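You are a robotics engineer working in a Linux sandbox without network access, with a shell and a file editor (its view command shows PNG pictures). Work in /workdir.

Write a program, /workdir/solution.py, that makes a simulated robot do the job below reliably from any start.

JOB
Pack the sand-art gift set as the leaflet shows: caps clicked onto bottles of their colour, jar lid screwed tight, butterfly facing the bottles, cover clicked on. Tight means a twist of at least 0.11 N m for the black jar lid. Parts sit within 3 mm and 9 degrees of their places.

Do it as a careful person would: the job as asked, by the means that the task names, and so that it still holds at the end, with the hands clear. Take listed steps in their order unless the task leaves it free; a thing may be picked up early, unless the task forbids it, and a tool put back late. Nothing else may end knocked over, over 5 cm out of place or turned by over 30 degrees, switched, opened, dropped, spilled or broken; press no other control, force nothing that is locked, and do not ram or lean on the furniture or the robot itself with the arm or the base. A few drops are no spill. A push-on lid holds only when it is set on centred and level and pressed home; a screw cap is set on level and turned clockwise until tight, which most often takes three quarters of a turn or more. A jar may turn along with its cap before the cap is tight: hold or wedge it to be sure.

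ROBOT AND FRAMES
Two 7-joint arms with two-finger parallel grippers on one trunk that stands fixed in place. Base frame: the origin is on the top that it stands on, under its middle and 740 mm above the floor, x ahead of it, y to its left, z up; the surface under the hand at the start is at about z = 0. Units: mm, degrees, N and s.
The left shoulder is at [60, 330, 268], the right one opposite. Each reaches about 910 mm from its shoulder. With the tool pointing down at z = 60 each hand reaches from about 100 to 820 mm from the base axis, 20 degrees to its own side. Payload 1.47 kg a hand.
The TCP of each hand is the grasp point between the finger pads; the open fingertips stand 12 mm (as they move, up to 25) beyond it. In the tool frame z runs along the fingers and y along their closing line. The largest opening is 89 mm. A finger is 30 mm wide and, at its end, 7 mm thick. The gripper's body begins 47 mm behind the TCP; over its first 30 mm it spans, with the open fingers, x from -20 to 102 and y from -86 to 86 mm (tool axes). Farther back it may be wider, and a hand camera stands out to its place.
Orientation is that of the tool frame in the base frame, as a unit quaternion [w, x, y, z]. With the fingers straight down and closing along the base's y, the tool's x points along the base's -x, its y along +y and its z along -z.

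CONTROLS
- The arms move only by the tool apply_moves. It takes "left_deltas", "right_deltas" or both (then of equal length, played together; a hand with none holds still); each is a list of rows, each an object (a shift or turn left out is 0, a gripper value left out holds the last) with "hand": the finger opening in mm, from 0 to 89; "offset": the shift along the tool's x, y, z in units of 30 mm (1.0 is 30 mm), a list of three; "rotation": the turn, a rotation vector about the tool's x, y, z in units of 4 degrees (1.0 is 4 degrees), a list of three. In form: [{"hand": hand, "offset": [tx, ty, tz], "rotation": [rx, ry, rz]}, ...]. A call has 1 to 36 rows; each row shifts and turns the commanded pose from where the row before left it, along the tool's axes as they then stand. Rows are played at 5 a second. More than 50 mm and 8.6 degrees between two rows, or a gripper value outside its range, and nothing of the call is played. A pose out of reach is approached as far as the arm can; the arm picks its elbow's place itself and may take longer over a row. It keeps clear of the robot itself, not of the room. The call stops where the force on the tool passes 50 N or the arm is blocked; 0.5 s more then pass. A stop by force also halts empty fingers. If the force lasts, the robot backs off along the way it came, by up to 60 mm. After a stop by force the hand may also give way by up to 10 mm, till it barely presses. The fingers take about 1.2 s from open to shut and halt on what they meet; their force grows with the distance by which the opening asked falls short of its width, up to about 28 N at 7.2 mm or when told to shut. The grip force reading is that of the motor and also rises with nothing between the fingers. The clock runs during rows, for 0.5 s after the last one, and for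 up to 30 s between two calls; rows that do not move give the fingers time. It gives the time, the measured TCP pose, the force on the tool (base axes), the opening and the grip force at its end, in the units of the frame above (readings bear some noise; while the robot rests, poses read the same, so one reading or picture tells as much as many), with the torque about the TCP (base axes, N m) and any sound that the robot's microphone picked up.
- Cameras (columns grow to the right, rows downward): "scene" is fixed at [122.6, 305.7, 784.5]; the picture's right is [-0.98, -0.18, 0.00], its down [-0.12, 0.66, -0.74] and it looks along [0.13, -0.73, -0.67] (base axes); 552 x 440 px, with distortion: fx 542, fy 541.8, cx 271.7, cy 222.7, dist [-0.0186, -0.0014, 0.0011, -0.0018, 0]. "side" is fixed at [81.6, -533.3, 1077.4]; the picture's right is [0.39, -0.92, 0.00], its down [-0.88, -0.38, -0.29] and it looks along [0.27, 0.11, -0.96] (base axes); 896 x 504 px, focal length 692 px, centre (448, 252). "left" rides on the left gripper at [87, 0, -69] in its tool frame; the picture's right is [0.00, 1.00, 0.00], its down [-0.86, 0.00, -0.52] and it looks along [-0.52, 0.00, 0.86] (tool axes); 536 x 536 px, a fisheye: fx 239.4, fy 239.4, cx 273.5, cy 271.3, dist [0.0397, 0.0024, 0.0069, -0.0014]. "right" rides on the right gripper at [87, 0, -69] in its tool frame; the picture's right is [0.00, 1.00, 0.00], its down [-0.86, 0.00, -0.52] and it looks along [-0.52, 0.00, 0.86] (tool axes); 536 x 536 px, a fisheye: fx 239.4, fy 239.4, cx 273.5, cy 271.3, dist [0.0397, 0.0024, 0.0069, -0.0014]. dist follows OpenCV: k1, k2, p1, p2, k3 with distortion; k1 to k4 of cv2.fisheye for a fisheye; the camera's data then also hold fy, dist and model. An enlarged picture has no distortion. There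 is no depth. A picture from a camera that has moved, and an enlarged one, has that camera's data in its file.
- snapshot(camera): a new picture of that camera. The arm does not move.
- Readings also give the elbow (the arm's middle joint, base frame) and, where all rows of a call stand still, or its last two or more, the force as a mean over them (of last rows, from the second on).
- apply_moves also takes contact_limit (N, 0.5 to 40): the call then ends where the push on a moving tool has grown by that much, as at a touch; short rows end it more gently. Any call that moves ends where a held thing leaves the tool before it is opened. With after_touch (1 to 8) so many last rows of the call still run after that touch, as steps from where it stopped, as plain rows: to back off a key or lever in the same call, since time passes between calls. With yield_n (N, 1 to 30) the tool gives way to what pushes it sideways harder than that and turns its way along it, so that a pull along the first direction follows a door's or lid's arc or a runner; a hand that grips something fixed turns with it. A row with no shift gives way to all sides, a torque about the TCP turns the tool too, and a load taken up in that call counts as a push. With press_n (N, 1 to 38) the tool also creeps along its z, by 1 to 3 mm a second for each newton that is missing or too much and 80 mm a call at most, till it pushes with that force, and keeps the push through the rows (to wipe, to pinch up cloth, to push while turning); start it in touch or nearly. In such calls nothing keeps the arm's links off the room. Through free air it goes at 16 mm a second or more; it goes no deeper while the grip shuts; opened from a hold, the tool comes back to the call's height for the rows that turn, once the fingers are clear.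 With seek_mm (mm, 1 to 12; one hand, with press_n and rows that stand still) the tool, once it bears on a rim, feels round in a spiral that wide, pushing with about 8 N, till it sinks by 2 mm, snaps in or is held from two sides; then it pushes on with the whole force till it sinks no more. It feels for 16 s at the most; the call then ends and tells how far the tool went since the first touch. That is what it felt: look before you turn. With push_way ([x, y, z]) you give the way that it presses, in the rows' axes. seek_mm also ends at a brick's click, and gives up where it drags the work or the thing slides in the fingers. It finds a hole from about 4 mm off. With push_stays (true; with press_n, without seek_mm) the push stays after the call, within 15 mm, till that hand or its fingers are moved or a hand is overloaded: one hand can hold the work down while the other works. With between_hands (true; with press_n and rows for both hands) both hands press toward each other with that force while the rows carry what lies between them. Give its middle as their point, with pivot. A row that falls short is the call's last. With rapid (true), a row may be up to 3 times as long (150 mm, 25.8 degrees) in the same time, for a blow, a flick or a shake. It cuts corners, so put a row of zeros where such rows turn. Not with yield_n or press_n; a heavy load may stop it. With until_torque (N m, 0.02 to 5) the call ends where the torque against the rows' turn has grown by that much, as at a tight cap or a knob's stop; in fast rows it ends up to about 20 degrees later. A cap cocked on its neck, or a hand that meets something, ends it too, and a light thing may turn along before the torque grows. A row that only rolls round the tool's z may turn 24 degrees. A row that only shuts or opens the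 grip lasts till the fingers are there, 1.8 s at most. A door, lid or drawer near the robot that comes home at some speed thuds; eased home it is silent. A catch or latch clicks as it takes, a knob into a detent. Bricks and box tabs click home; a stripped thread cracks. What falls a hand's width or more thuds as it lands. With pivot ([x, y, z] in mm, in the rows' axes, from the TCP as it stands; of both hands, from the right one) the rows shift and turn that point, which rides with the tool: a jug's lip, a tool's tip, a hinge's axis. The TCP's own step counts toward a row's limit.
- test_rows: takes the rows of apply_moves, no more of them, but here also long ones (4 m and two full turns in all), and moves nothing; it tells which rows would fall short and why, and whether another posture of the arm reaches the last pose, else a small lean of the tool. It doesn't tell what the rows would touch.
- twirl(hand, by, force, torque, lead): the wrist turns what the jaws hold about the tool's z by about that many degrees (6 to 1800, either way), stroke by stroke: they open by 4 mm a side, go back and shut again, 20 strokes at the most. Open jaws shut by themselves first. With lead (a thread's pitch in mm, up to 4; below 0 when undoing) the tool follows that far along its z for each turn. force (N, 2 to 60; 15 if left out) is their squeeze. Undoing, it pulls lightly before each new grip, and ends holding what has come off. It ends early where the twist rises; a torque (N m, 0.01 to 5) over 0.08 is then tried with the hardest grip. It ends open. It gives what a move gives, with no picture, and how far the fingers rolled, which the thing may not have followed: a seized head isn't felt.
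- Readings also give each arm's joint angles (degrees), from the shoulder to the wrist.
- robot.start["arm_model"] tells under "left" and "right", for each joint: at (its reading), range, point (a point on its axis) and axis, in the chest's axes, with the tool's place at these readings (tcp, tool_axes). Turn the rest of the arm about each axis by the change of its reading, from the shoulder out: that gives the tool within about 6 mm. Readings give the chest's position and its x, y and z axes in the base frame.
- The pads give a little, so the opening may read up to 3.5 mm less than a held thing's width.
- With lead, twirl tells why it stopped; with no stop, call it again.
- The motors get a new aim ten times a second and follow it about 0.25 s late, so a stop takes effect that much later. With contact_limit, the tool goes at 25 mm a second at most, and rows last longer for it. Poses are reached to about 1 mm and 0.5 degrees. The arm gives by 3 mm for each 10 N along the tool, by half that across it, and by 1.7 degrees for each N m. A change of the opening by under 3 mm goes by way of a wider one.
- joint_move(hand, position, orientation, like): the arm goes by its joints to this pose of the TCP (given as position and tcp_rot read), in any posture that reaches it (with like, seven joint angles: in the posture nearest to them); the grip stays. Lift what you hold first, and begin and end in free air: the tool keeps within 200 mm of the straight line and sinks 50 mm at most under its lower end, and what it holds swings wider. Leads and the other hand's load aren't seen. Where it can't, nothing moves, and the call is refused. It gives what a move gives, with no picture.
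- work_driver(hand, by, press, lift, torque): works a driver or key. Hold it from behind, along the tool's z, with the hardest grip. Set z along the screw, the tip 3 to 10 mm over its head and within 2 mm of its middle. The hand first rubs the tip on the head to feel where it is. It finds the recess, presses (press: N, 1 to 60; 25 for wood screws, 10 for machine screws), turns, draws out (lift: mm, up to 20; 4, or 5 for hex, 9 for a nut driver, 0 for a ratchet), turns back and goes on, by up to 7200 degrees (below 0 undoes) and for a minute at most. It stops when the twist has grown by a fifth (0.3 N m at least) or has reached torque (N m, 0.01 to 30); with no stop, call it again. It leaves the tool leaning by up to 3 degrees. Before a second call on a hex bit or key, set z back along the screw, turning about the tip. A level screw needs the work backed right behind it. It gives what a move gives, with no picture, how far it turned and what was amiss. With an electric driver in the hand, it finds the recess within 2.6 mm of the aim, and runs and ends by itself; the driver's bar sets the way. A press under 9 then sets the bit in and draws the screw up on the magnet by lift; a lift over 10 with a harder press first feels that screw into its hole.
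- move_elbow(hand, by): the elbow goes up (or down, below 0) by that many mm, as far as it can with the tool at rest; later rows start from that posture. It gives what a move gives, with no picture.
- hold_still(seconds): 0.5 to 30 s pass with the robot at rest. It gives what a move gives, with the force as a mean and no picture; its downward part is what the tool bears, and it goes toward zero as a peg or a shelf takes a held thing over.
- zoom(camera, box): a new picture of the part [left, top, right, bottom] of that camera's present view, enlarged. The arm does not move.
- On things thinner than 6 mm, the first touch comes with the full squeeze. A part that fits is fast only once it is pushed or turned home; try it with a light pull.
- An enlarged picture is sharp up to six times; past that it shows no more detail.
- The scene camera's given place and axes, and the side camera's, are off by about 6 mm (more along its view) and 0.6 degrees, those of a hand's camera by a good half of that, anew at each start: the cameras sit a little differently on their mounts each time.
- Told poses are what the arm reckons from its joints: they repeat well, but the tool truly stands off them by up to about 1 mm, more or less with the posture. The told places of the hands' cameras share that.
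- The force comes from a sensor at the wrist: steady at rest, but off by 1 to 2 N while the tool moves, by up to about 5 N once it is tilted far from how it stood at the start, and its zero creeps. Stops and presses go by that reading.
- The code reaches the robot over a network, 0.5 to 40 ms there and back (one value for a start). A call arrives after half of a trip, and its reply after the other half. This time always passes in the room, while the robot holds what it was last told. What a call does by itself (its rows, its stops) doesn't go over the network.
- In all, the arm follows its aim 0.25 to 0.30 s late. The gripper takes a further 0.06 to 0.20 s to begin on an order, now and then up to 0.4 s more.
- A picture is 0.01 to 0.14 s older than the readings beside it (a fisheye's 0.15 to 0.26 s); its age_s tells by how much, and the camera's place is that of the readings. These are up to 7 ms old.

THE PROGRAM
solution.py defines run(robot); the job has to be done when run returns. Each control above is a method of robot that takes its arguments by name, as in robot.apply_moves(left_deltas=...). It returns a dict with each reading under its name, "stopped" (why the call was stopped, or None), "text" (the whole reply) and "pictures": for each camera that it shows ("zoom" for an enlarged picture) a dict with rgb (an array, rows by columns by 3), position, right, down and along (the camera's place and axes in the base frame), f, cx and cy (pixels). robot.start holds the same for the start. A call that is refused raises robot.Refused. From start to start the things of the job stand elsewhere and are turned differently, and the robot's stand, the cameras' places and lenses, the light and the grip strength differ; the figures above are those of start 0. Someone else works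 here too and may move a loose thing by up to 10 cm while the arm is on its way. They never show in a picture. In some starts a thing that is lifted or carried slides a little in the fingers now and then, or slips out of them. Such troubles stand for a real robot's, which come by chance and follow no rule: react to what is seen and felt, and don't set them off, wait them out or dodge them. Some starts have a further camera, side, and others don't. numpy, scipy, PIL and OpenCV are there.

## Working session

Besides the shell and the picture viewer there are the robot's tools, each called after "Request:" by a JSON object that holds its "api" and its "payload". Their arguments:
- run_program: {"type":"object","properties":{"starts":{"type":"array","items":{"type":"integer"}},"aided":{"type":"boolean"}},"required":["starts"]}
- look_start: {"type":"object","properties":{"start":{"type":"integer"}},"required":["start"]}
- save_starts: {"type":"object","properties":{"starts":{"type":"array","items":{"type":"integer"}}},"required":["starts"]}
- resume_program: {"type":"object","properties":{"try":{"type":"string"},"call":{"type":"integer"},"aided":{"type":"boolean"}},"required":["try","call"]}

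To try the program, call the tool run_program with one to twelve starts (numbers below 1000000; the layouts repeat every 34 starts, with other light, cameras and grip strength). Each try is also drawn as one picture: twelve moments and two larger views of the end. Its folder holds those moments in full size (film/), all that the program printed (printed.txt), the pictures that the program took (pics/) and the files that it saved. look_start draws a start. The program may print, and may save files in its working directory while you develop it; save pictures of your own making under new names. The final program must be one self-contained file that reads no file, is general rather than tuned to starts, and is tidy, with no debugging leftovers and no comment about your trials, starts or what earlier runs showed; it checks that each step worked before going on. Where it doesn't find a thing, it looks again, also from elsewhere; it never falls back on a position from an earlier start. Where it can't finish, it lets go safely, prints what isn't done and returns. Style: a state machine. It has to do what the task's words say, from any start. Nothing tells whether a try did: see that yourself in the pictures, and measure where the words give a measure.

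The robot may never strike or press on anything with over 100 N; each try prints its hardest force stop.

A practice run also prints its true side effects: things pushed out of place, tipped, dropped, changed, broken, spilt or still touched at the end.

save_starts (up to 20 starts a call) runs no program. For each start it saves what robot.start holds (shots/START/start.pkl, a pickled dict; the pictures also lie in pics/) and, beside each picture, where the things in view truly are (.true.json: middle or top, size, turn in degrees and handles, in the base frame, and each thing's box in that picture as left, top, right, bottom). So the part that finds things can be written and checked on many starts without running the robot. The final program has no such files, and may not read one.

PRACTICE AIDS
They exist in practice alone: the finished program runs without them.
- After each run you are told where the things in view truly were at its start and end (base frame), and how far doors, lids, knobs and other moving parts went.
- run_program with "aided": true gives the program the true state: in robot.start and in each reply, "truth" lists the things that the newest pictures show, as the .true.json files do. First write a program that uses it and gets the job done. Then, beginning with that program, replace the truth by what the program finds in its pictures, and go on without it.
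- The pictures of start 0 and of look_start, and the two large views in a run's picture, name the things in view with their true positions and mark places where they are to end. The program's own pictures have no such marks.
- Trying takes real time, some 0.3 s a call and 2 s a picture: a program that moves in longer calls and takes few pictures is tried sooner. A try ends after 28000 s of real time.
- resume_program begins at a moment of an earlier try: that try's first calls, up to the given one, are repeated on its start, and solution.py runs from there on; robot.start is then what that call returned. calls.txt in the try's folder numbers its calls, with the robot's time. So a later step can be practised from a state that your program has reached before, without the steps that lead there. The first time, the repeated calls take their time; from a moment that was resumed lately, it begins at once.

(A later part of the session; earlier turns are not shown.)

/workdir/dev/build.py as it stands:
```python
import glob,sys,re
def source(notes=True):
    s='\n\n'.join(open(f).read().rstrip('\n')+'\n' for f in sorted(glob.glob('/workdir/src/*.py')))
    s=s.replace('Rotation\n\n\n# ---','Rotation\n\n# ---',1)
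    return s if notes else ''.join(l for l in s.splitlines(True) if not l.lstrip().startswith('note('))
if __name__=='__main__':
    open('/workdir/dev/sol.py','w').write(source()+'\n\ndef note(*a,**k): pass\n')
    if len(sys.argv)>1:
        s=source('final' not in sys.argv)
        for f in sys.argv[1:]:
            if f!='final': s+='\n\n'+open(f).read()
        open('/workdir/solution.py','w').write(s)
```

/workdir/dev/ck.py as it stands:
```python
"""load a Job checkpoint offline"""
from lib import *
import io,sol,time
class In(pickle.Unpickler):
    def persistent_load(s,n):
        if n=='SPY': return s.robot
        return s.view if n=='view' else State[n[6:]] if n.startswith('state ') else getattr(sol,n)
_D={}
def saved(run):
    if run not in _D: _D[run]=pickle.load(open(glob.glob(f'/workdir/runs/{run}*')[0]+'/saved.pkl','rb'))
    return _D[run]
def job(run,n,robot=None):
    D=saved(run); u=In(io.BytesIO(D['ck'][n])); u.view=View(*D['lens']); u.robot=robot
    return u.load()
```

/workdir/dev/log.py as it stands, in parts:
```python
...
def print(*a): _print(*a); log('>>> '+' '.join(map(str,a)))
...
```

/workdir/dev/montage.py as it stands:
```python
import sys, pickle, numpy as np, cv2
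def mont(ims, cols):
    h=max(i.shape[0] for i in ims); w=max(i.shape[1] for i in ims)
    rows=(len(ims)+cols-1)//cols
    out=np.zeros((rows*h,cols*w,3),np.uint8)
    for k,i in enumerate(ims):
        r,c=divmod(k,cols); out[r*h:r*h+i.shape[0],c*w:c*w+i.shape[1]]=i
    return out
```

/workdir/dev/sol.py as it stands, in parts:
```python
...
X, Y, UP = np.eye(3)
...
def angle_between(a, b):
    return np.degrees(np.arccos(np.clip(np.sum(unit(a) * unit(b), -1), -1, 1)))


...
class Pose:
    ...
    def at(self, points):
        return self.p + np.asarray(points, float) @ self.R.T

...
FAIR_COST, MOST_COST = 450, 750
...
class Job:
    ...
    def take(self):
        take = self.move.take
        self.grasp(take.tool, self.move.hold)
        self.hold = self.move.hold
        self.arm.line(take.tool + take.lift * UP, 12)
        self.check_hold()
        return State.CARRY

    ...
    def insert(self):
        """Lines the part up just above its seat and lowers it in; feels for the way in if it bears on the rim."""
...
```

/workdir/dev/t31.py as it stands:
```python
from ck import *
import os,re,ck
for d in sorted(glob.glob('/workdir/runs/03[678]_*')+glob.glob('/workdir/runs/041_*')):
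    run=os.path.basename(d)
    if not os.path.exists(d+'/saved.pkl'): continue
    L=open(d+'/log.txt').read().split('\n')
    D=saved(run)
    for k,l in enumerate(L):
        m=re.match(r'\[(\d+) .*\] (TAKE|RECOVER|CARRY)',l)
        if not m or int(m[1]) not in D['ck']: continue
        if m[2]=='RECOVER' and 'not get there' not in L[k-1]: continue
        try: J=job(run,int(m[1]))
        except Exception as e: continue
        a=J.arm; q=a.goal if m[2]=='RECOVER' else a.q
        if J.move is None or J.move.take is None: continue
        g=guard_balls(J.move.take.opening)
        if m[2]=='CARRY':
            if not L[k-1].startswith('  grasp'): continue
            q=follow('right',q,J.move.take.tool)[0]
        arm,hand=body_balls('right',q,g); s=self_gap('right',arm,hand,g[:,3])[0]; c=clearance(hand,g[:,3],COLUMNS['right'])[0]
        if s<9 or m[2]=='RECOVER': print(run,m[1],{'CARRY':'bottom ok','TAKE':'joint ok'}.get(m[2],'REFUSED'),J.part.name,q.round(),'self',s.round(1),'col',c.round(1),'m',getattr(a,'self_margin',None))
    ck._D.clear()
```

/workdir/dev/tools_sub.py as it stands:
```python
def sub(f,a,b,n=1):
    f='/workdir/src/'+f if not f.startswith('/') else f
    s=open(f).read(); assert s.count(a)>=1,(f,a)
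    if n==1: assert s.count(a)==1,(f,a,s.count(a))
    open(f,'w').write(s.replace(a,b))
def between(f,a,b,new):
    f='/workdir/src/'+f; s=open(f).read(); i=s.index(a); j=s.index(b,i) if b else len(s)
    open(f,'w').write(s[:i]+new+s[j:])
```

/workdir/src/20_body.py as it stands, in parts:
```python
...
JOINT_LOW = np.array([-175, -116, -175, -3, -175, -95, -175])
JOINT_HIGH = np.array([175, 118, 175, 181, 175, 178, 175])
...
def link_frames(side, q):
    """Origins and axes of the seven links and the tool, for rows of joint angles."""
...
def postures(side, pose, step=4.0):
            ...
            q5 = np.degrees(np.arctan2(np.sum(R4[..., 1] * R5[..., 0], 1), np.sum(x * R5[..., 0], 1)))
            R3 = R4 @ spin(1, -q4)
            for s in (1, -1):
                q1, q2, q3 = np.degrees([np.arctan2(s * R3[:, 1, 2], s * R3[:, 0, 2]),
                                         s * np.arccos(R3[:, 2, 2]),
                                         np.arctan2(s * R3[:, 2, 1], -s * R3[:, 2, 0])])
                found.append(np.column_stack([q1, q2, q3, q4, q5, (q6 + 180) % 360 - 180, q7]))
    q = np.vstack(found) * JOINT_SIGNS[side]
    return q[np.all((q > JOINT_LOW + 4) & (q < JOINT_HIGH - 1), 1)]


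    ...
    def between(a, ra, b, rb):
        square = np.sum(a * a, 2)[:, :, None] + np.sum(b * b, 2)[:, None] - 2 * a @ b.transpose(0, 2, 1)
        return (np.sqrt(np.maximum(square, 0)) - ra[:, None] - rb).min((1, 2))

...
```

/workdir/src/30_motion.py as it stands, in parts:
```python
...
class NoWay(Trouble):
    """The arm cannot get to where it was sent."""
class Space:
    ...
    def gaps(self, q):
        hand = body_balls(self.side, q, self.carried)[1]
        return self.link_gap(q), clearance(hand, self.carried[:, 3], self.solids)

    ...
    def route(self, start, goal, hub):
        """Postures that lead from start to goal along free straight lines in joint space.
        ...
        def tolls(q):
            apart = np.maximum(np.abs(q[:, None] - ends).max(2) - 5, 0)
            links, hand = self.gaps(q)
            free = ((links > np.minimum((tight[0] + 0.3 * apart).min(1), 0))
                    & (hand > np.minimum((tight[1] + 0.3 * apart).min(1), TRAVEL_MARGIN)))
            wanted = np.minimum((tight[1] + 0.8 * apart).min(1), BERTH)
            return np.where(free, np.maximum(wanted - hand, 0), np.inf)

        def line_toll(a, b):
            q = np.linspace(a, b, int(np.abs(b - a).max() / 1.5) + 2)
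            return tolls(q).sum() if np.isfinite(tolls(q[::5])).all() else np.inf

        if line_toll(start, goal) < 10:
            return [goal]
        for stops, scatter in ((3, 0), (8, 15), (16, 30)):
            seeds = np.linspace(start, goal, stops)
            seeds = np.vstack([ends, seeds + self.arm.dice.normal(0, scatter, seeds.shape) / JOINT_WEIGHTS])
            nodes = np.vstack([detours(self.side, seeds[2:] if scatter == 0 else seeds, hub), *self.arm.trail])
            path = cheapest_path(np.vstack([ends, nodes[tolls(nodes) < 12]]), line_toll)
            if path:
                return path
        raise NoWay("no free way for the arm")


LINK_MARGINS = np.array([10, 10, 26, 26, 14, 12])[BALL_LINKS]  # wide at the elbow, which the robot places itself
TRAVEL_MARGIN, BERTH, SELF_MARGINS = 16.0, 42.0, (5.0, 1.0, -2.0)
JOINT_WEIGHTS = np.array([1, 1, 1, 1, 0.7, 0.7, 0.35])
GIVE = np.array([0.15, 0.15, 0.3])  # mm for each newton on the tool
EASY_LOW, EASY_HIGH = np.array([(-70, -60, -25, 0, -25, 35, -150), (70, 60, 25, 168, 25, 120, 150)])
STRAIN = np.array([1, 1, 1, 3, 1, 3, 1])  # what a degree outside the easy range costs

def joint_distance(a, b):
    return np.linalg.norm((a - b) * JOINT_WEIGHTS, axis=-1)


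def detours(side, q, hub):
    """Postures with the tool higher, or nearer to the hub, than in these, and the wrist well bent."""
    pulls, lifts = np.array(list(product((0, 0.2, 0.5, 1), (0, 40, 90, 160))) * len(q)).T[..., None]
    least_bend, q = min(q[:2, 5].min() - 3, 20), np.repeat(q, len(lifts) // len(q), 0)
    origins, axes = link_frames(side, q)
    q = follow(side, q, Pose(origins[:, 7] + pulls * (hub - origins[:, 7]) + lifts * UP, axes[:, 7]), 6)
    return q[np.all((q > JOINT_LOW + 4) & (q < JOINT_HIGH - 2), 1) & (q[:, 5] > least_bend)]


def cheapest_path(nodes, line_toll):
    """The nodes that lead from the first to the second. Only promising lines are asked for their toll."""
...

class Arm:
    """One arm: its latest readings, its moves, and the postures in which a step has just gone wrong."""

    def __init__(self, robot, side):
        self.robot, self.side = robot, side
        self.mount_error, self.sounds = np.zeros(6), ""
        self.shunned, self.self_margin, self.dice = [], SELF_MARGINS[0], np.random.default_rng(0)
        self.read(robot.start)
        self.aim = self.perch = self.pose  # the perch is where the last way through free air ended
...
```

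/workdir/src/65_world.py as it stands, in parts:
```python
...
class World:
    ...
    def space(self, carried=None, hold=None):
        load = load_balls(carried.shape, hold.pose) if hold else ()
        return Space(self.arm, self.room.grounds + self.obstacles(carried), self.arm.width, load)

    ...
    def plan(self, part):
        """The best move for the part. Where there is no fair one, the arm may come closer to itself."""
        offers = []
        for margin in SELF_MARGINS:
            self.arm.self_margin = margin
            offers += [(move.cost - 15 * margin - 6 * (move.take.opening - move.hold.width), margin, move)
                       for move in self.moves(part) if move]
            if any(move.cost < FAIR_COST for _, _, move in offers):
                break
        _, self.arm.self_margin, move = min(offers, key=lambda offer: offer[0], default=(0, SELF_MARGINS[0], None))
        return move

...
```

```bash
cd /workdir/dev && cp /tmp/src_before_route/30_motion.py ../src/30_motion.py && cat > /tmp/ed.py <<'EOF'
import sys; sys.path.insert(0,'/workdir/dev')
from tools_sub import *
between('30_motion.py','        def line_toll(a, b):','LINK_MARGINS = ','''        def line_toll(a, b):
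            q = joint_line(a, b)
            return tolls(q).sum() if np.isfinite(tolls(q[::5])).all() else np.inf

        def is_free(q):
            return np.isfinite(tolls(q)) & (np.linalg.norm(link_frames(self.side, q)[0][:, 7] - hub, axis=1) < farthest)

        if line_toll(start, goal) < 10:
            return [goal]
        farthest = np.linalg.norm(link_frames(self.side, ends)[0][:, 7] - hub, axis=1).max(initial=300) + 40
        for stops, scatter in ((3, 0), (8, 15)):
            seeds = np.linspace(start, goal, stops)
            seeds = np.vstack([ends, seeds + self.arm.dice.normal(0, scatter, seeds.shape) / JOINT_WEIGHTS])
            nodes = detours(self.side, seeds[2:] if scatter == 0 else seeds, hub)
            path = cheapest_path(np.vstack([ends, nodes[tolls(nodes) < 12]]), line_toll)
            if path:
                return path
        path = grope(ends, is_free, self.arm.dice)
        return cheapest_path(np.vstack([ends, *path[1:-1]]), line_toll) or path[1:]


''')
sub('30_motion.py','''def detours(side''','''def joint_line(a, b):
    return np.linspace(a, b, int(np.abs(b - a).max() / 1.5) + 2)


def detours(side''')
sub('30_motion.py','''class Arm:''','''def grope(ends, is_free, dice):
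    """A way between two postures for when there is no plain one: a tree of random steps grows from each."""
    def extend(tree, aim):
        branch = tree[np.argmin(joint_distance(np.array([branch[-1] for branch in tree]), aim))]
        q = joint_line(branch[-1], aim)
        reach = np.cumprod(is_free(q[:12])).sum()
        reach = np.cumprod(is_free(q)).sum() if reach == 12 else reach
        if reach == len(q) or reach > 4:
            tree.append([*branch, aim if reach == len(q) else q[reach - 3]])
        return reach == len(q)

    trees = [[[end]] for end in ends]
    for k in range(4000):
        own, other = trees[k % 2], trees[1 - k % 2]
        step = dice.normal(0, dice.choice([6, 20]), 7) / JOINT_WEIGHTS
        size = len(own)
        extend(own, np.clip(own[dice.integers(size)][-1] + step, JOINT_LOW + 5, JOINT_HIGH - 5))
        if len(own) > size and extend(other, own[-1][-1]):
            return trees[0][-1] + trees[1][-1][-2::-1]
    raise NoWay("no free way for the arm")


class Arm:''')
sub('30_motion.py','SELF_MARGINS = 16.0, 42.0, (5.0, 1.0, -2.0)','SELF_MARGINS = 16.0, 42.0, (5.0, 2.0, -1.0)')
sub('20_body.py','(q > JOINT_LOW + 4) & (q < JOINT_HIGH - 1), 1)]','(q > JOINT_LOW + 4) & (q < JOINT_HIGH - 4), 1)]')
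sub('30_motion.py','(q < JOINT_HIGH - 2), 1) & (q[:, 5]','(q < JOINT_HIGH - 4), 1) & (q[:, 5]')
sub('65_world.py','''            if any(move.cost < FAIR_COST for _, _, move in offers):
''','''            if any(move.cost < FAIR_COST or margin < SELF_MARGINS[0] for _, _, move in offers):
''')
EOF
python3 /tmp/ed.py && cd .. && python3 dev/build.py && cd dev && cat > t33.py <<'EOF'
from ck import *
import ck
for run,n in (('041_start284',105),('041_start283',407),('041_start283',441),('041_start275',646),('041_start286',782)):
    D=saved(run)
    J=job(run,n); a=J.arm; W=J.world
    sp=W.space(J.part,J.hold) if J.hold else W.space()
    goal=J.move.put.posture if J.hold else J.move.take.posture
    for k in range(4):
        t=time.time()
        try: r=sp.route(a.q,goal,W.room.tray.at((-80,20,260)))
        except NoWay: print(run,n,'NO',round(time.time()-t)); continue
        P=np.vstack([a.q,*r]); Q=np.vstack([np.linspace(x,y,30) for x,y in zip(P,P[1:])]); o,ax=link_frames('right',Q)
        print(run,n,'hops',len(r),'len',joint_distance(P[1:],P[:-1]).sum().round(),'t',round(time.time()-t,1),'zmax',o[:,7,2].max().round(),'lean',angle_between(ax[:,7,:,2],-UP).max().round(),'gaps',np.min(sp.gaps(Q),1).round(),flush=True)
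    ck._D.clear()
EOF
python3 t33.py
```

```text
041_start284 105 hops 2 len 87.0 t 0.5 zmax 132.0 lean 14.0 gaps [20. 12.]
041_start284 105 hops 2 len 134.0 t 0.9 zmax 177.0 lean 25.0 gaps [20. 12.]
041_start284 105 hops 3 len 97.0 t 0.6 zmax 277.0 lean 20.0 gaps [18. 12.]
041_start284 105 hops 3 len 115.0 t 0.7 zmax 162.0 lean 7.0 gaps [18. 12.]
041_start283 407 hops 3 len 197.0 t 1.6 zmax 182.0 lean 59.0 gaps [30.  8.]
041_start283 407 hops 5 len 365.0 t 1.7 zmax 683.0 lean 101.0 gaps [19.  9.]
041_start283 407 hops 3 len 255.0 t 1.7 zmax 233.0 lean 74.0 gaps [13.  9.]
041_start283 407 hops 3 len 250.0 t 1.5 zmax 318.0 lean 63.0 gaps [30.  9.]
041_start283 441 hops 3 len 298.0 t 1.5 zmax 465.0 lean 68.0 gaps [29.  8.]
041_start283 441 hops 4 len 246.0 t 1.6 zmax 441.0 lean 77.0 gaps [25.  8.]
041_start283 441 hops 3 len 230.0 t 0.7 zmax 242.0 lean 55.0 gaps [29.  8.]
041_start283 441 hops 3 len 231.0 t 0.8 zmax 303.0 lean 65.0 gaps [27.  8.]
041_start275 646 hops 5 len 333.0 t 1.4 zmax 475.0 lean 65.0 gaps [-16.  18.]
041_start275 646 hops 3 len 260.0 t 1.1 zmax 191.0 lean 43.0 gaps [-16.  21.]
041_start275 646 hops 3 len 283.0 t 1.4 zmax 279.0 lean 72.0 gaps [-16.  16.]
041_start275 646 hops 3 len 357.0 t 0.9 zmax 402.0 lean 64.0 gaps [-16.  19.]
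041_start286 782 hops 2 len 199.0 t 1.6 zmax 242.0 lean 54.0 gaps [ 0. 30.]
041_start286 782 hops 4 len 327.0 t 1.2 zmax 287.0 lean 60.0 gaps [ 0. 23.]
041_start286 782 hops 2 len 200.0 t 1.3 zmax 233.0 lean 50.0 gaps [ 0. 32.]
041_start286 782 hops 2 len 270.0 t 1.1 zmax 222.0 lean 49.0 gaps [ 0. 26.]
```

```bash
cd /workdir/dev && cat > /tmp/ed.py <<'EOF'
import sys; sys.path.insert(0,'/workdir/dev')
from tools_sub import *
sub('30_motion.py','''        path = grope(ends, is_free, self.arm.dice)
        return cheapest_path(np.vstack([ends, *path[1:-1]]), line_toll) or path[1:]
''','''        paths = [grope(ends, is_free, self.arm.dice) for _ in range(3)]
        paths = [cheapest_path(np.vstack([ends, *path[1:-1]]), line_toll) or path[1:] for path in paths]
        return min(paths, key=lambda path: joint_distance(np.array([start, *path[:-1]]), np.array(path)).sum())
''')
EOF
python3 /tmp/ed.py && cd .. && python3 dev/build.py && cd dev; sed -n '/PLAN yellow bottle/,/RELEASE yellow/p' ../runs/041_start300/log.txt | cut -c1-220 | head -30; cat pics.py; python3 p3.py 14 | cut -c1-200
```

```text
[97 p25 t137 cpu26] PLAN yellow bottle
  plan move=c91 h9 w28 p110 t20/20 r44/22 lift40/40 open38 stage90[  17. -188.   26.] doubtful=red cap
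  inspect red cap err[0.3 1.2 1.8] tilt 1/0 edges=0.97 paint=0.95
  settled red cap err[0.  1.3 0.5] tilt 0/0 
  plan move=c97 h9 w28 p110 t20/20 r44/22 lift40/40 open38 stage90[  17. -188.   26.] doubtful=None
[104 p27 t149 cpu34] APPROACH yellow bottle
  refit err[ 0.9  0.3 -0.1] tilt 90/90 edges=0.89 paint=0.87 shift=[-0.07 -0.86 -0.21]
  gone shares={'blue cap': 0.63, 'pink cap': 0.84, 'jar': 0.01, 'funnel': 0.65, 'brush': 0.03}
[110 p29 t158 cpu34] TAKE yellow bottle
  grasp err[ 0.9  0.3 -0.1] tilt 90/90 width=27.70 wanted=28 force=[ 1.5  0.9 -0.3]
[116 p29 t166 cpu34] CARRY yellow bottle
  in hand err[ 0.8  1.7 12.1] tilt 90/125 unmoved=0.41 share=0.86 paint=0.74 x=[-1.38  0.07  1.21 -0.   -8.95  0.  ]
>>> The yellow bottle has slid in the fingers.
[120 p30 t170 cpu35] CARRY yellow bottle
  in hand err[ 3.2  4.4 17.3] tilt 90/134 unmoved=1.00 share=0.96 paint=0.85 x=[-0.15 -0.04  0.14  0.    1.12 -0.01]
[123 p31 t173 cpu35] SET_DOWN yellow bottle
>>> SET_DOWN, yellow bottle: something is in the way
[126 p31 t177 cpu35] RECOVER yellow bottle
[127 p31 t178 cpu36] CARRY yellow bottle
  in hand err[-5.5  0.7 14.9] tilt 90/134 unmoved=0.93 share=0.94 paint=0.84 x=[-0.47  0.    0.17 -0.    2.9   0.  ]
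[131 p32 t183 cpu36] SET_DOWN yellow bottle
[134 p32 t188 cpu36] RELEASE yellow bottle
[142 p34 t196 cpu38] PLAN yellow bottle
  plan move=c76 h6 w28 p90 t15/0 r34/25 lift50/40 open38 stage90[-143. -283.   26.] doubtful=None
[142 p34 t196 cpu43] APPROACH yellow bottle
  refit err[-0.6 -0.4  0.6] tilt 90/90 edges=0.92 paint=0.90 shift=[-0.16 -1.13 -0.1 ]
  gone shares={'red cap': 0.73, 'green cap': 0.91, 'blue cap': 0.63, 'pink cap': 0.9, 'jar': 0.7, 'lid': 0.0, 'funnel': 0.77, 'brush': 0.66}
[148 p36 t210 cpu44] TAKE yellow bottle
  grasp err[-0.6 -0.4  0.6] tilt 90/90 width=28.10 wanted=28 force=[ 0.8  0.  -0.4]
[155 p36 t220 cpu44] CARRY yellow bottle
from lib import *
# usage: pics.py run size cols idx...
D=load3(sys.argv[1]); size=int(sys.argv[2]); ims=[]
for a in sys.argv[4:]:
    idx=[int(a)] if a.lstrip('-').isdigit() else [i for i,s in enumerate(D['shots']) if s['tag'].startswith(a)]
    for i in idx: s=D['shots'][i]; ims.append(label(bgr(s['v']),f"{i} n{s['n']} {s['tag']}",size))
save(ims,int(sys.argv[3])); print(D['white'])
14 green bottle [-242. -304.   26.] 0 direct c173 h26 w28 p50 t50/50 r45/25 o10 5.0  
14 blue bottle [-241. -247.   14.] 90 stage 90 [ -43. -203.] c129 h1 w28 p110 t20/20 r99/13 o10 4.0 [-25. -43. -24. 177. -31.  65. -18.] 
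14 blue bottle [ -30. -180.   26.] 90 direct c127 h23 w28 p60 t30/60 r11/38 o10 0.6  
14 blue cap [-226.  -62.   12.] 0 stage 0 [ -60. -195.] c635 h151 w6 p10 t10/10 r456/7 o5 7.3 [  82.  -21.  -44.  163.  165.  -43. -142.] 
   route approach blue cap: t3.4 len240 hops5 berth45 q6min-53
   route carry blue cap: t2.2 len224 hops4 berth18 q6min-68
14 pink cap [  32. -312.   25.] 0 stage 0 [ -15. -195.] c143 h24 w22 p30 t30/30 r70/7 o10 1.2  
14 time 46
```

```bash
cd /workdir/dev && grep -n "def save" -A6 lib.py | head -12; python3 pics.py 041_start300 440 3 "CARRY yellow bottle" 2>&1 | tail -2; ls -t /workdir/dev/*.png /tmp/*.png 2>/dev/null | head -2
```

```text
33:def save(ims,cols,name='a'): cv2.imwrite(f'/workdir/view/{name}.png',mont(ims,cols))
34-def load2(run):
35-    D=pickle.load(open(f'/workdir/runs/{run}/saved.pkl','rb')); D['pose']=Pose(*D['tray'])
36-    for s in D['shots']:
37-        s['v']=View(s['pic'],s['p'],s['width'],D['e']); s['T']={t['name']:t for t in (s['truth'] or [])}
38-    return D
39-def bgr(v): return v.rgb[:,:,::-1].astype(np.uint8).copy()
[144.11 137.   122.21]
```

View /workdir/view/a.png

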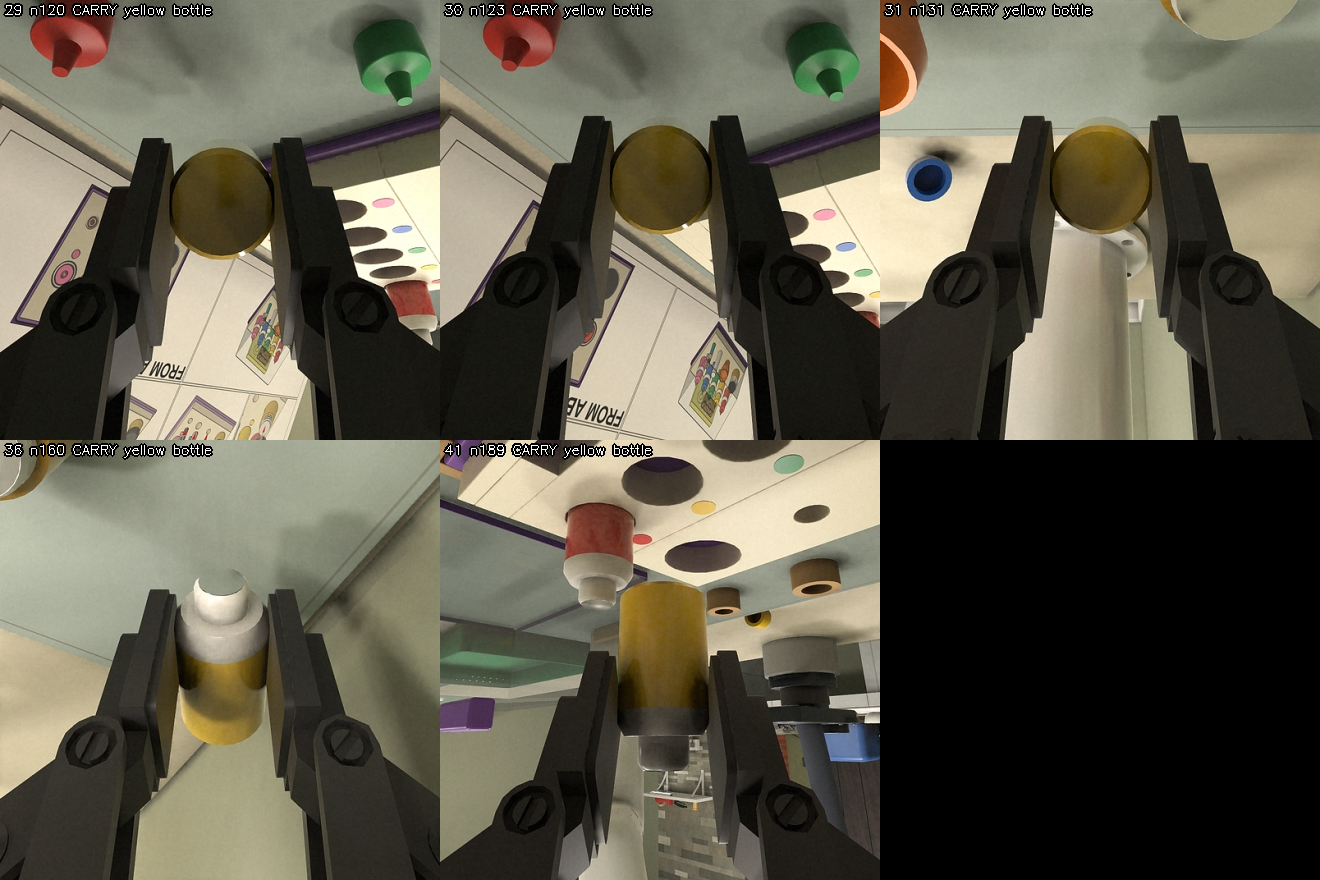

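```bash
cd /workdir/dev && sed -e 's/if s<9 or m\[2\]==.RECOVER.:/if q[3]>175.5:/' t31.py > t34.py && python3 t34.py | cut -c1-150; grep -h "grasp" ../runs/041*/log.txt | head -0; grep -h -B3 -A22 "left the tool" ../runs/036_start179/log.txt ../runs/037_start210/log.txt ../runs/037_start237/log.txt ../runs/041_start276/log.txt | grep -E "heard|left the tool|inspect|pink cap \[|yellow bottle \[|funnel \[|red cap \[" | cut -c1-150
```

```text
036_start170 248 bottom ok blue bottle [ -6. -35.   0. 177.   5.  48.  17.] self 45.0 col 45.0 m 5.0
036_start170 442 bottom ok blue cap [-19. -27. -28. 177. -19.  50.  10.] self 33.1 col 33.1 m 5.0
036_start179 257 joint ok red cap [-44. -40.  25. 177.   2.  55. -46.] self 42.1 col 45.0 m 5.0
036_start179 264 bottom ok red cap [-47. -28.  28. 179.  -1.  41. -41.] self 29.5 col 39.8 m 5.0
036_start179 505 joint ok pink cap [-23. -29.  13. 176. -30.  61. -33.] self 27.6 col 27.6 m 5.0
036_start179 512 bottom ok pink cap [-28. -15.  14. 176. -39.  50. -23.] self 18.9 col 18.9 m 5.0
036_start180 437 joint ok pink cap [  8. -41.  11. 177.   9.  64.  -2.] self 22.1 col 22.1 m 5.0
036_start180 444 bottom ok pink cap [  8. -29.  12. 179.  10.  49.  -2.] self 20.9 col 20.9 m 5.0
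036_start180 645 joint ok funnel [ 68. -39.  23. 176. -17.  55.  61.] self 44.6 col 45.0 m 5.0
036_start180 652 bottom ok funnel [ 57. -24.  31. 177. -26.  40.  72.] self 28.7 col 45.0 m 5.0
036_start180 680 bottom ok funnel [ -2. -32. -15. 177. -14.  35.  -2.] self 45.0 col 45.0 m 5.0
036_start181 571 joint ok jar [ -4. -44.  -1. 176.  -2.  68.  -2.] self 23.8 col 23.8 m 5.0
036_start181 578 bottom ok jar [ -4. -34.  -1. 179.  -2.  55.  -2.] self 20.7 col 20.7 m 5.0
036_start184 141 joint ok green bottle [-24. -35.  -3. 180. -47.  60. -38.] self 33.4 col 45.0 m 5.0
036_start184 148 bottom ok green bottle [-28. -19.  -3. 178. -58.  49. -26.] self 36.7 col 39.0 m 5.0
036_start184 204 joint ok blue bottle [-36. -41.  -9. 178. -21.  61. -25.] self 36.8 col 36.8 m 5.0
036_start184 211 bottom ok blue bottle [-38. -29. -10. 180. -25.  47. -22.] self 31.2 col 31.2 m 5.0
036_start184 433 joint ok blue cap [ 48. -42.  26. 177.   3.  69. 150.] self 3.4 col 3.4 m 1.0
036_start184 440 bottom ok blue cap [ 44. -29.  30. 179.   3.  55. 153.] self 2.0 col 2.0 m 1.0
036_start202 327 bottom ok yellow cap [ -3. -26. -26. 176. -21.  49.   2.] self 36.5 col 36.5 m 5.0
036_start202 602 bottom ok lid [  1. -27.  -1. 177.  -1.  40.   1.] self 45.0 col 45.0 m 5.0
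036_start202 754 bottom ok tube [  2. -32.  -3. 177.  -1.  56.   2.] self 31.2 col 31.2 m 5.0
037_start210 76 bottom ok red bottle [ -9. -25. -23. 176. -29.  48. -13.] self 45.0 col 45.0 m 5.0
037_start210 285 joint ok pink bottle [-25. -38.  -5. 177. -31.  56.  -6.] self 45.0 col 45.0 m 5.0
037_start210 292 bottom ok pink bottle [-29. -25.  -5. 178. -38.  43.   1.] self 44.6 col 45.0 m 5.0
037_start213 257 joint ok red cap [-39. -40.  20. 178.  -2.  55. -45.] self 45.0 col 45.0 m 5.0
037_start213 264 bottom ok red cap [-43. -28.  23. 179.  -5.  41. -40.] self 33.3 col 37.1 m 5.0
037_start220 218 bottom ok pink bottle [ -3. -33.  24. 177.  22.  36.  26.] self 40.5 col 45.0 m 5.0
037_start221 98 joint ok red bottle [-33. -39.  -4. 177. -30.  57.  -6.] self 45.0 col 45.0 m 5.0
037_start221 105 bottom ok red bottle [-37. -26.  -4. 178. -37.  43.   1.] self 42.0 col 45.0 m 5.0
037_start221 790 bottom ok tube [ 27. -37.  32. 177.  27.  50.  -9.] self 33.8 col 45.0 m 5.0
037_start222 438 joint ok pink cap [-37. -39.  -4. 179. -33.  44. -66.] self 38.9 col 45.0 m 5.0
037_start222 445 bottom ok pink cap [-45. -23.  -0. 179. -44.  29. -56.] self 35.0 col 45.0 m 5.0
037_start232 102 joint ok yellow bottle [ -2. -41.  -0. 177.  -1.  64.  -2.] self 21.3 col 21.3 m 5.0
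037_start232 109 bottom ok yellow bottle [ -2. -29.  -0. 179.  -1.  49.  -2.] self 20.1 col 20.1 m 5.0
037_start234 475 joint ok lid [-33. -43.  15. 177.   4.  59. -26.] self 41.5 col 41.5 m 5.0
037_start234 482 bottom ok lid [-34. -31.  16. 179.   4.  45. -24.] self 41.5 col 41.5 m 5.0
037_start237 764 joint ok lid [-24. -45. -22. 177. -14.  58. -18.] self 45.0 col 45.0 m 5.0
037_start237 770 bottom ok lid [-24. -34. -25. 180. -15.  44. -19.] self 41.2 col 45.0 m 5.0
037_start237 944 bottom ok tube [ -4. -41. -14. 178. -11.  53.  10.] self 45.0 col 45.0 m 5.0
038_start232 108 joint ok yellow bottle [ -2. -41.  -0. 177.  -1.  63.  -2.] self 21.3 col 21.3 m 5.0
038_start232 115 bottom ok yellow bottle [ -2. -29.  -0. 179.  -1.  49.  -2.] self 20.0 col 20.0 m 5.0
038_start232 153 joint ok yellow bottle [  79.  -39.    6.  179.  -30.   45. -102.] self 40.6 col 45.0 m 5.0
038_start232 159 bottom ok yellow bottle [ 70. -25.  11. 179. -41.  32. -92.] self 36.2 col 45.0 m 5.0
038_start232 541 bottom ok blue cap [  41.  -21.   34.  176.   30.   25. -105.] self 31.6 col 45.0 m 5.0
038_start232 572 joint ok pink cap [-19. -42. -19. 177. -12.  64.  14.] self 20.7 col 20.7 m 5.0
038_start232 579 bottom ok pink cap [-19. -30. -21. 180. -13.  50.  12.] self 21.8 col 21.8 m 5.0
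038_start239 477 joint ok lid [ 23. -44.  22. 178.  17.  66.  -9.] self 18.6 col 18.6 m 5.0
038_start239 484 bottom ok lid [ 22. -31.  25. 180.  19.  51.  -9.] self 19.6 col 19.6 m 5.0
038_start239 625 bottom ok brush [  0. -38.   2. 179.   2.  39.   2.] self 43.6 col 45.0 m 5.0
038_start242 104 joint ok yellow bottle [-41. -40.  -4. 177. -11.  51. -30.] self 45.0 col 45.0 m 5.0
038_start242 111 bottom ok yellow bottle [-42. -28.  -4. 179. -14.  37. -27.] self 43.8 col 45.0 m 5.0
038_start257 134 joint ok green bottle [-31. -46. -11. 178. -38.  41. -97.] self 44.9 col 45.0 m 5.0
038_start257 141 bottom ok green bottle [-37. -32.  -9. 179. -47.  27. -89.] self 35.1 col 45.0 m 5.0
038_start257 211 bottom ok blue bottle [-37. -37.  12. 179.   9.  58.  -5.] self 22.9 col 22.9 m 5.0
038_start257 452 bottom ok blue cap [  1. -27.  11. 176.   7.  41.  -6.] self 45.0 col 45.0 m 5.0
038_start257 551 REFUSED lid [ 28. -48.  35. 178.  26.  69. -18.] self 18.7 col 18.7 m 5.0
038_start257 620 bottom ok lid [  0. -24. -18. 177. -17.  27.   5.] self 45.0 col 45.0 m 5.0
038_start258 526 bottom ok lid [-62. -26. -33. 176. -27.  39.   6.] self 45.0 col 45.0 m 5.0
038_start258 609 bottom ok funnel [ -2. -35.   5. 177.   3.  58.  -2.] self 31.0 col 31.0 m 5.0
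038_start258 679 bottom ok brush [ -2. -38.   5. 179.   5.  39.   2.] self 43.5 col 45.0 m 5.0
038_start260 216 bottom ok blue bottle [  2. -38.  10. 178.   8.  50.  -6.] self 45.0 col 45.0 m 5.0
038_start260 689 bottom ok brush [ -0. -38.   3. 179.   3.  39.  -6.] self 43.6 col 45.0 m 5.0
038_start261 393 joint ok blue cap [-15. -43. -22. 178. -11.  64.  22.] self 20.4 col 20.4 m 5.0
038_start261 400 bottom ok blue cap [-14. -31. -24. 180. -11.  49.  20.] self 19.5 col 19.5 m 5.0
038_start261 604 bottom ok funnel [  9. -32.   7. 176.   3.  56.  -5.] self 37.8 col 37.8 m 5.0
038_start262 708 bottom ok brush [  1. -37.  20. 178.  19.  39.  -2.] self 42.0 col 45.0 m 5.0
038_start267 178 bottom ok blue bottle [  4. -34.  11. 176.  10.  48.  -2.] self 45.0 col 45.0 m 5.0
038_start267 281 joint ok yellow cap [ -5. -39.  -9. 176.  -6.  63.   6.] self 25.7 col 25.7 m 5.0
038_start267 288 bottom ok yellow cap [ -4. -27. -10. 179.  -6.  48.   5.] self 24.9 col 24.9 m 5.0
038_start267 519 REFUSED lid [ -9. -49.  35. 178.  26.  70. -18.] self 13.2 col 13.2 m 5.0
038_start267 588 bottom ok lid [  2. -25. -22. 177. -20.  28.   6.] self 45.0 col 45.0 m 5.0
038_start269 290 joint ok yellow cap [  2. -38.  -1. 176.   0.  62.   2.] self 28.8 col 28.8 m 5.0
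038_start269 297 bottom ok yellow cap [  2. -26.  -1. 178.   0.  48.   2.] self 27.5 col 27.5 m 5.0
038_start269 546 joint ok funnel [ 91. -41.  -8. 179. -34.  54. -91.] self 41.8 col 45.0 m 5.0
038_start269 553 bottom ok funnel [ 86. -27.  -6. 180. -41.  39. -84.] self 34.4 col 45.0 m 5.0
038_start269 590 bottom ok tube [-18. -35. -27. 176. -18.  58.  12.] self 33.5 col 33.5 m 5.0
038_start269 625 bottom ok brush [  1. -38.   1. 179.   0.  39.   2.] self 44.7 col 45.0 m 5.0
041_start272 224 bottom ok blue bottle [ -4. -35.   0. 177.   3.  48.  10.] self 45.0 col 45.0 m 5.0
041_start272 411 bottom ok blue cap [-22. -27. -25. 177. -17.  49.   9.] self 33.1 col 33.1 m 5.0
041_start275 682 joint ok lid [ -3. -41.  24. 177.  22.  44.  82.] self 41.3 col 45.0 m 5.0
041_start275 689 bottom ok lid [ -3. -28.  26. 179.  25.  29.  81.] self 33.6 col 45.0 m 5.0
041_start275 796 bottom ok tube [-18. -35.   4. 176.   2.  49.  -6.] self 45.0 col 45.0 m 5.0
041_start276 96 joint ok yellow bottle [-41. -39.  -4. 177. -11.  51. -30.] self 45.0 col 45.0 m 5.0
041_start276 103 bottom ok yellow bottle [-43. -27.  -4. 179. -14.  37. -28.] self 44.3 col 45.0 m 5.0
041_start276 170 joint ok green bottle [  3. -39.   9. 176.   8.  63.  -2.] self 26.3 col 26.3 m 5.0
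041_start276 177 bottom ok green bottle [  3. -27.  10. 178.   9.  49.  -2.] self 24.6 col 24.6 m 5.0
041_start276 364 joint ok red cap [-22. -33. -20. 178. -75.  28. -78.] self 41.2 col 45.0 m 5.0
041_start281 297 joint ok red cap [-44. -39.  26. 176.   3.  55. -45.] self 44.2 col 45.0 m 5.0
041_start281 304 bottom ok red cap [-47. -27.  29. 178.  -1.  41. -41.] self 31.2 col 42.0 m 5.0
041_start281 490 bottom ok pink cap [ -5. -22.   2. 176.   2.  26. -14.] self 45.0 col 45.0 m 5.0
041_start282 440 joint ok pink cap [  7. -40.  12. 177.  10.  64.  -2.] self 22.4 col 22.4 m 5.0
041_start282 447 bottom ok pink cap [  7. -29.  13. 179.  11.  50.  -2.] self 21.1 col 21.1 m 5.0
041_start283 619 joint ok jar [ -2. -43.  -1. 176.  -2.  68.  -2.] self 22.9 col 22.9 m 5.0
041_start283 626 bottom ok jar [ -3. -33.  -2. 179.  -3.  55.  -2.] self 21.7 col 21.7 m 5.0
041_start283 660 bottom ok lid [ -5. -25. -23. 176. -23.  47.  -6.] self 42.6 col 42.6 m 5.0
041_start283 686 bottom ok lid [ -3. -22. -17. 176. -14.  26.  -7.] self 45.0 col 45.0 m 5.0
041_start284 443 bottom ok green cap [ -14.  -26.  -30.  176.  -26.   30. -113.] self 45.0 col 45.0 m 5.0
041_start285 366 bottom ok blue cap [-15. -27. -22. 178. -12.  48.  12.] self 32.1 col 32.1 m 5.0
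041_start285 670 bottom ok brush [  1. -38.   0. 179.   0.  39.  -6.] self 44.3 col 45.0 m 5.0
041_start286 183 joint ok green bottle [-26. -33.  -1. 179. -46.  59. -38.] self 36.6 col 45.0 m 5.0
041_start286 190 bottom ok green bottle [-31. -18.  -0. 178. -56.  49. -26.] self 39.1 col 39.1 m 5.0
041_start286 245 joint ok blue bottle [-36. -42.  -9. 178. -21.  61. -26.] self 36.9 col 36.9 m 5.0
041_start286 252 bottom ok blue bottle [-38. -29. -10. 180. -25.  47. -22.] self 31.6 col 31.6 m 5.0
041_start299 321 joint ok green cap [-44. -37.   2. 176. -11.  51. -38.] self 45.0 col 45.0 m 5.0
041_start299 328 bottom ok green cap [-46. -25.   2. 178. -14.  37. -34.] self 45.0 col 45.0 m 5.0
041_start300 110 joint ok yellow bottle [ -3. -40.   0. 177.  -0.  63.  -2.] self 22.2 col 22.2 m 5.0
041_start300 116 bottom ok yellow bottle [ -3. -28.   0. 179.  -1.  49.  -2.] self 21.3 col 21.3 m 5.0
041_start300 155 bottom ok yellow bottle [-29. -26.  10. 176.  30.  39. 136.] self 39.2 col 39.2 m 5.0
041_start300 641 joint ok pink cap [-13. -45. -22. 178. -16.  66.  10.] self 16.4 col 16.4 m 5.0
041_start300 648 bottom ok pink cap [-12. -32. -25. 180. -18.  52.  10.] self 17.1 col 17.1 m 5.0
041_start304 255 bottom ok blue bottle [-31. -37.  26. 176.  19.  50. -17.] self 42.1 col 45.0 m 5.0
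041_start304 367 bottom ok yellow cap [-12. -24. -20. 176. -14.  48.   5.] self 39.1 col 39.1 m 5.0
041_start304 645 bottom ok lid [ -3. -28.   4. 177.   4.  41.   2.] self 45.0 col 45.0 m 5.0
041_start304 747 bottom ok tube [  0. -32.  -1. 177.  -0.  56.   2.] self 30.6 col 30.6 m 5.0
    !! apply_moves stopped: stopped in row 1 (right hand): the held thing left the tool; the commanded pose is now the measured one
    pink cap [-237. -321.   14.] err[ 0.7 -0.2  0.8] tilt 7/0
    funnel [ -19. -196.   34.] err[ 0.1 -0.8  0.1] tilt 0/0
  inspect err[-0.3  0.4  0.6] tilt 0/0 edges=0.86 paint=0.94
    !! joint_move stopped: stopped (right hand): the held thing left the tool; the commanded pose is now the measured one
    pink cap [-267. -306.   12.] err[-0.7 -0.5 -0.6] tilt 0/0
    funnel [ -19. -196.   34.] err[ 0.  -0.9  0.1] tilt 0/0
  inspect err[ 0.2  0.  -0. ] tilt 0/0 edges=0.90 paint=0.93
    !! joint_move stopped: stopped (right hand): the held thing left the tool; the commanded pose is now the measured one
    yellow bottle [ 20. -70.  47.] err[-0.6 -3.5  1.4] tilt 70/60
    red cap [-133. -124.   25.] err[ 0.1 -0.3 -0.1] tilt 0/0
    pink cap [  60. -206.   25.] err[ 0.3 -0.6 -0.1] tilt 0/0
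    funnel [-235.  134.   22.] err[ 0.1 -0.   0.2] tilt 0/0
  inspect err[ 0.4 -0.7  1.1] tilt 59/60 edges=0.86 paint=0.90
    !! apply_moves stopped: stopped in row 1 (right hand): the held thing left the tool; the commanded pose is now the measured one
    red cap [ -44. -164.   26.] err[ 0.1 -1.1  0.5] tilt 6/0
    pink cap [-154. -232.   28.] err[-0.5  1.5  2.8] tilt 22/0
    funnel [-263.  100.   20.] err[-14.7  -2.   -2.2] tilt 43/0
  inspect err[-0.2 -0.2 -0.1] tilt 0/0 edges=0.54 paint=0.89
    !! joint_move stopped: stopped (right hand): the held thing left the tool; the commanded pose is now the measured one
    funnel [-160.  115.   26.] err[17.1  8.7  0.4] tilt 73/67
  inspect err[0.3 0.1 0.5] tilt 67/67 edges=0.86 paint=0.84
    !! heard thud in joint_move
    !! joint_move stopped: stopped (right hand): the held thing left the tool; the commanded pose is now the measured one
    red cap [-143. -325.   21.] err[ 0.7 -3.5 -2.2] tilt 53/89
    pink cap [ -59. -196.   25.] err[-0.2 -0.3 -0.4] tilt 0/0
    funnel [-191.   72.   34.] err[ 0.  -0.2  0.1] tilt 0/0
  inspect err[-0.   0.2  0.4] tilt 89/89 edges=0.92 paint=0.94
```

```bash
cd /workdir && grep -n "JOINT_HIGH" src/*.py && wc -l src/*.py
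```

```text
src/20_body.py:6:JOINT_HIGH = np.array([175, 118, 175, 181, 175, 178, 175])
src/20_body.py:142:    return q[np.all((q > JOINT_LOW + 4) & (q < JOINT_HIGH - 4), 1)]
src/30_motion.py:48:                    inside = np.all((end > JOINT_LOW + 2) & (end < JOINT_HIGH - 1), 1)
src/30_motion.py:115:    return q[np.all((q > JOINT_LOW + 4) & (q < JOINT_HIGH - 4), 1) & (q[:, 5] > least_bend)]
src/30_motion.py:154:        extend(own, np.clip(own[dice.integers(size)][-1] + step, JOINT_LOW + 5, JOINT_HIGH - 5))
    12 src/00_head.py
   140 src/10_geometry.py
   170 src/20_body.py
   289 src/30_motion.py
    68 src/40_views.py
   241 src/45_shapes.py
    50 src/48_fitting.py
    86 src/50_room.py
   193 src/52_finding.py
   126 src/60_planner.py
   212 src/65_world.py
   174 src/70_scout.py
   340 src/80_job.py
  2101 total
```

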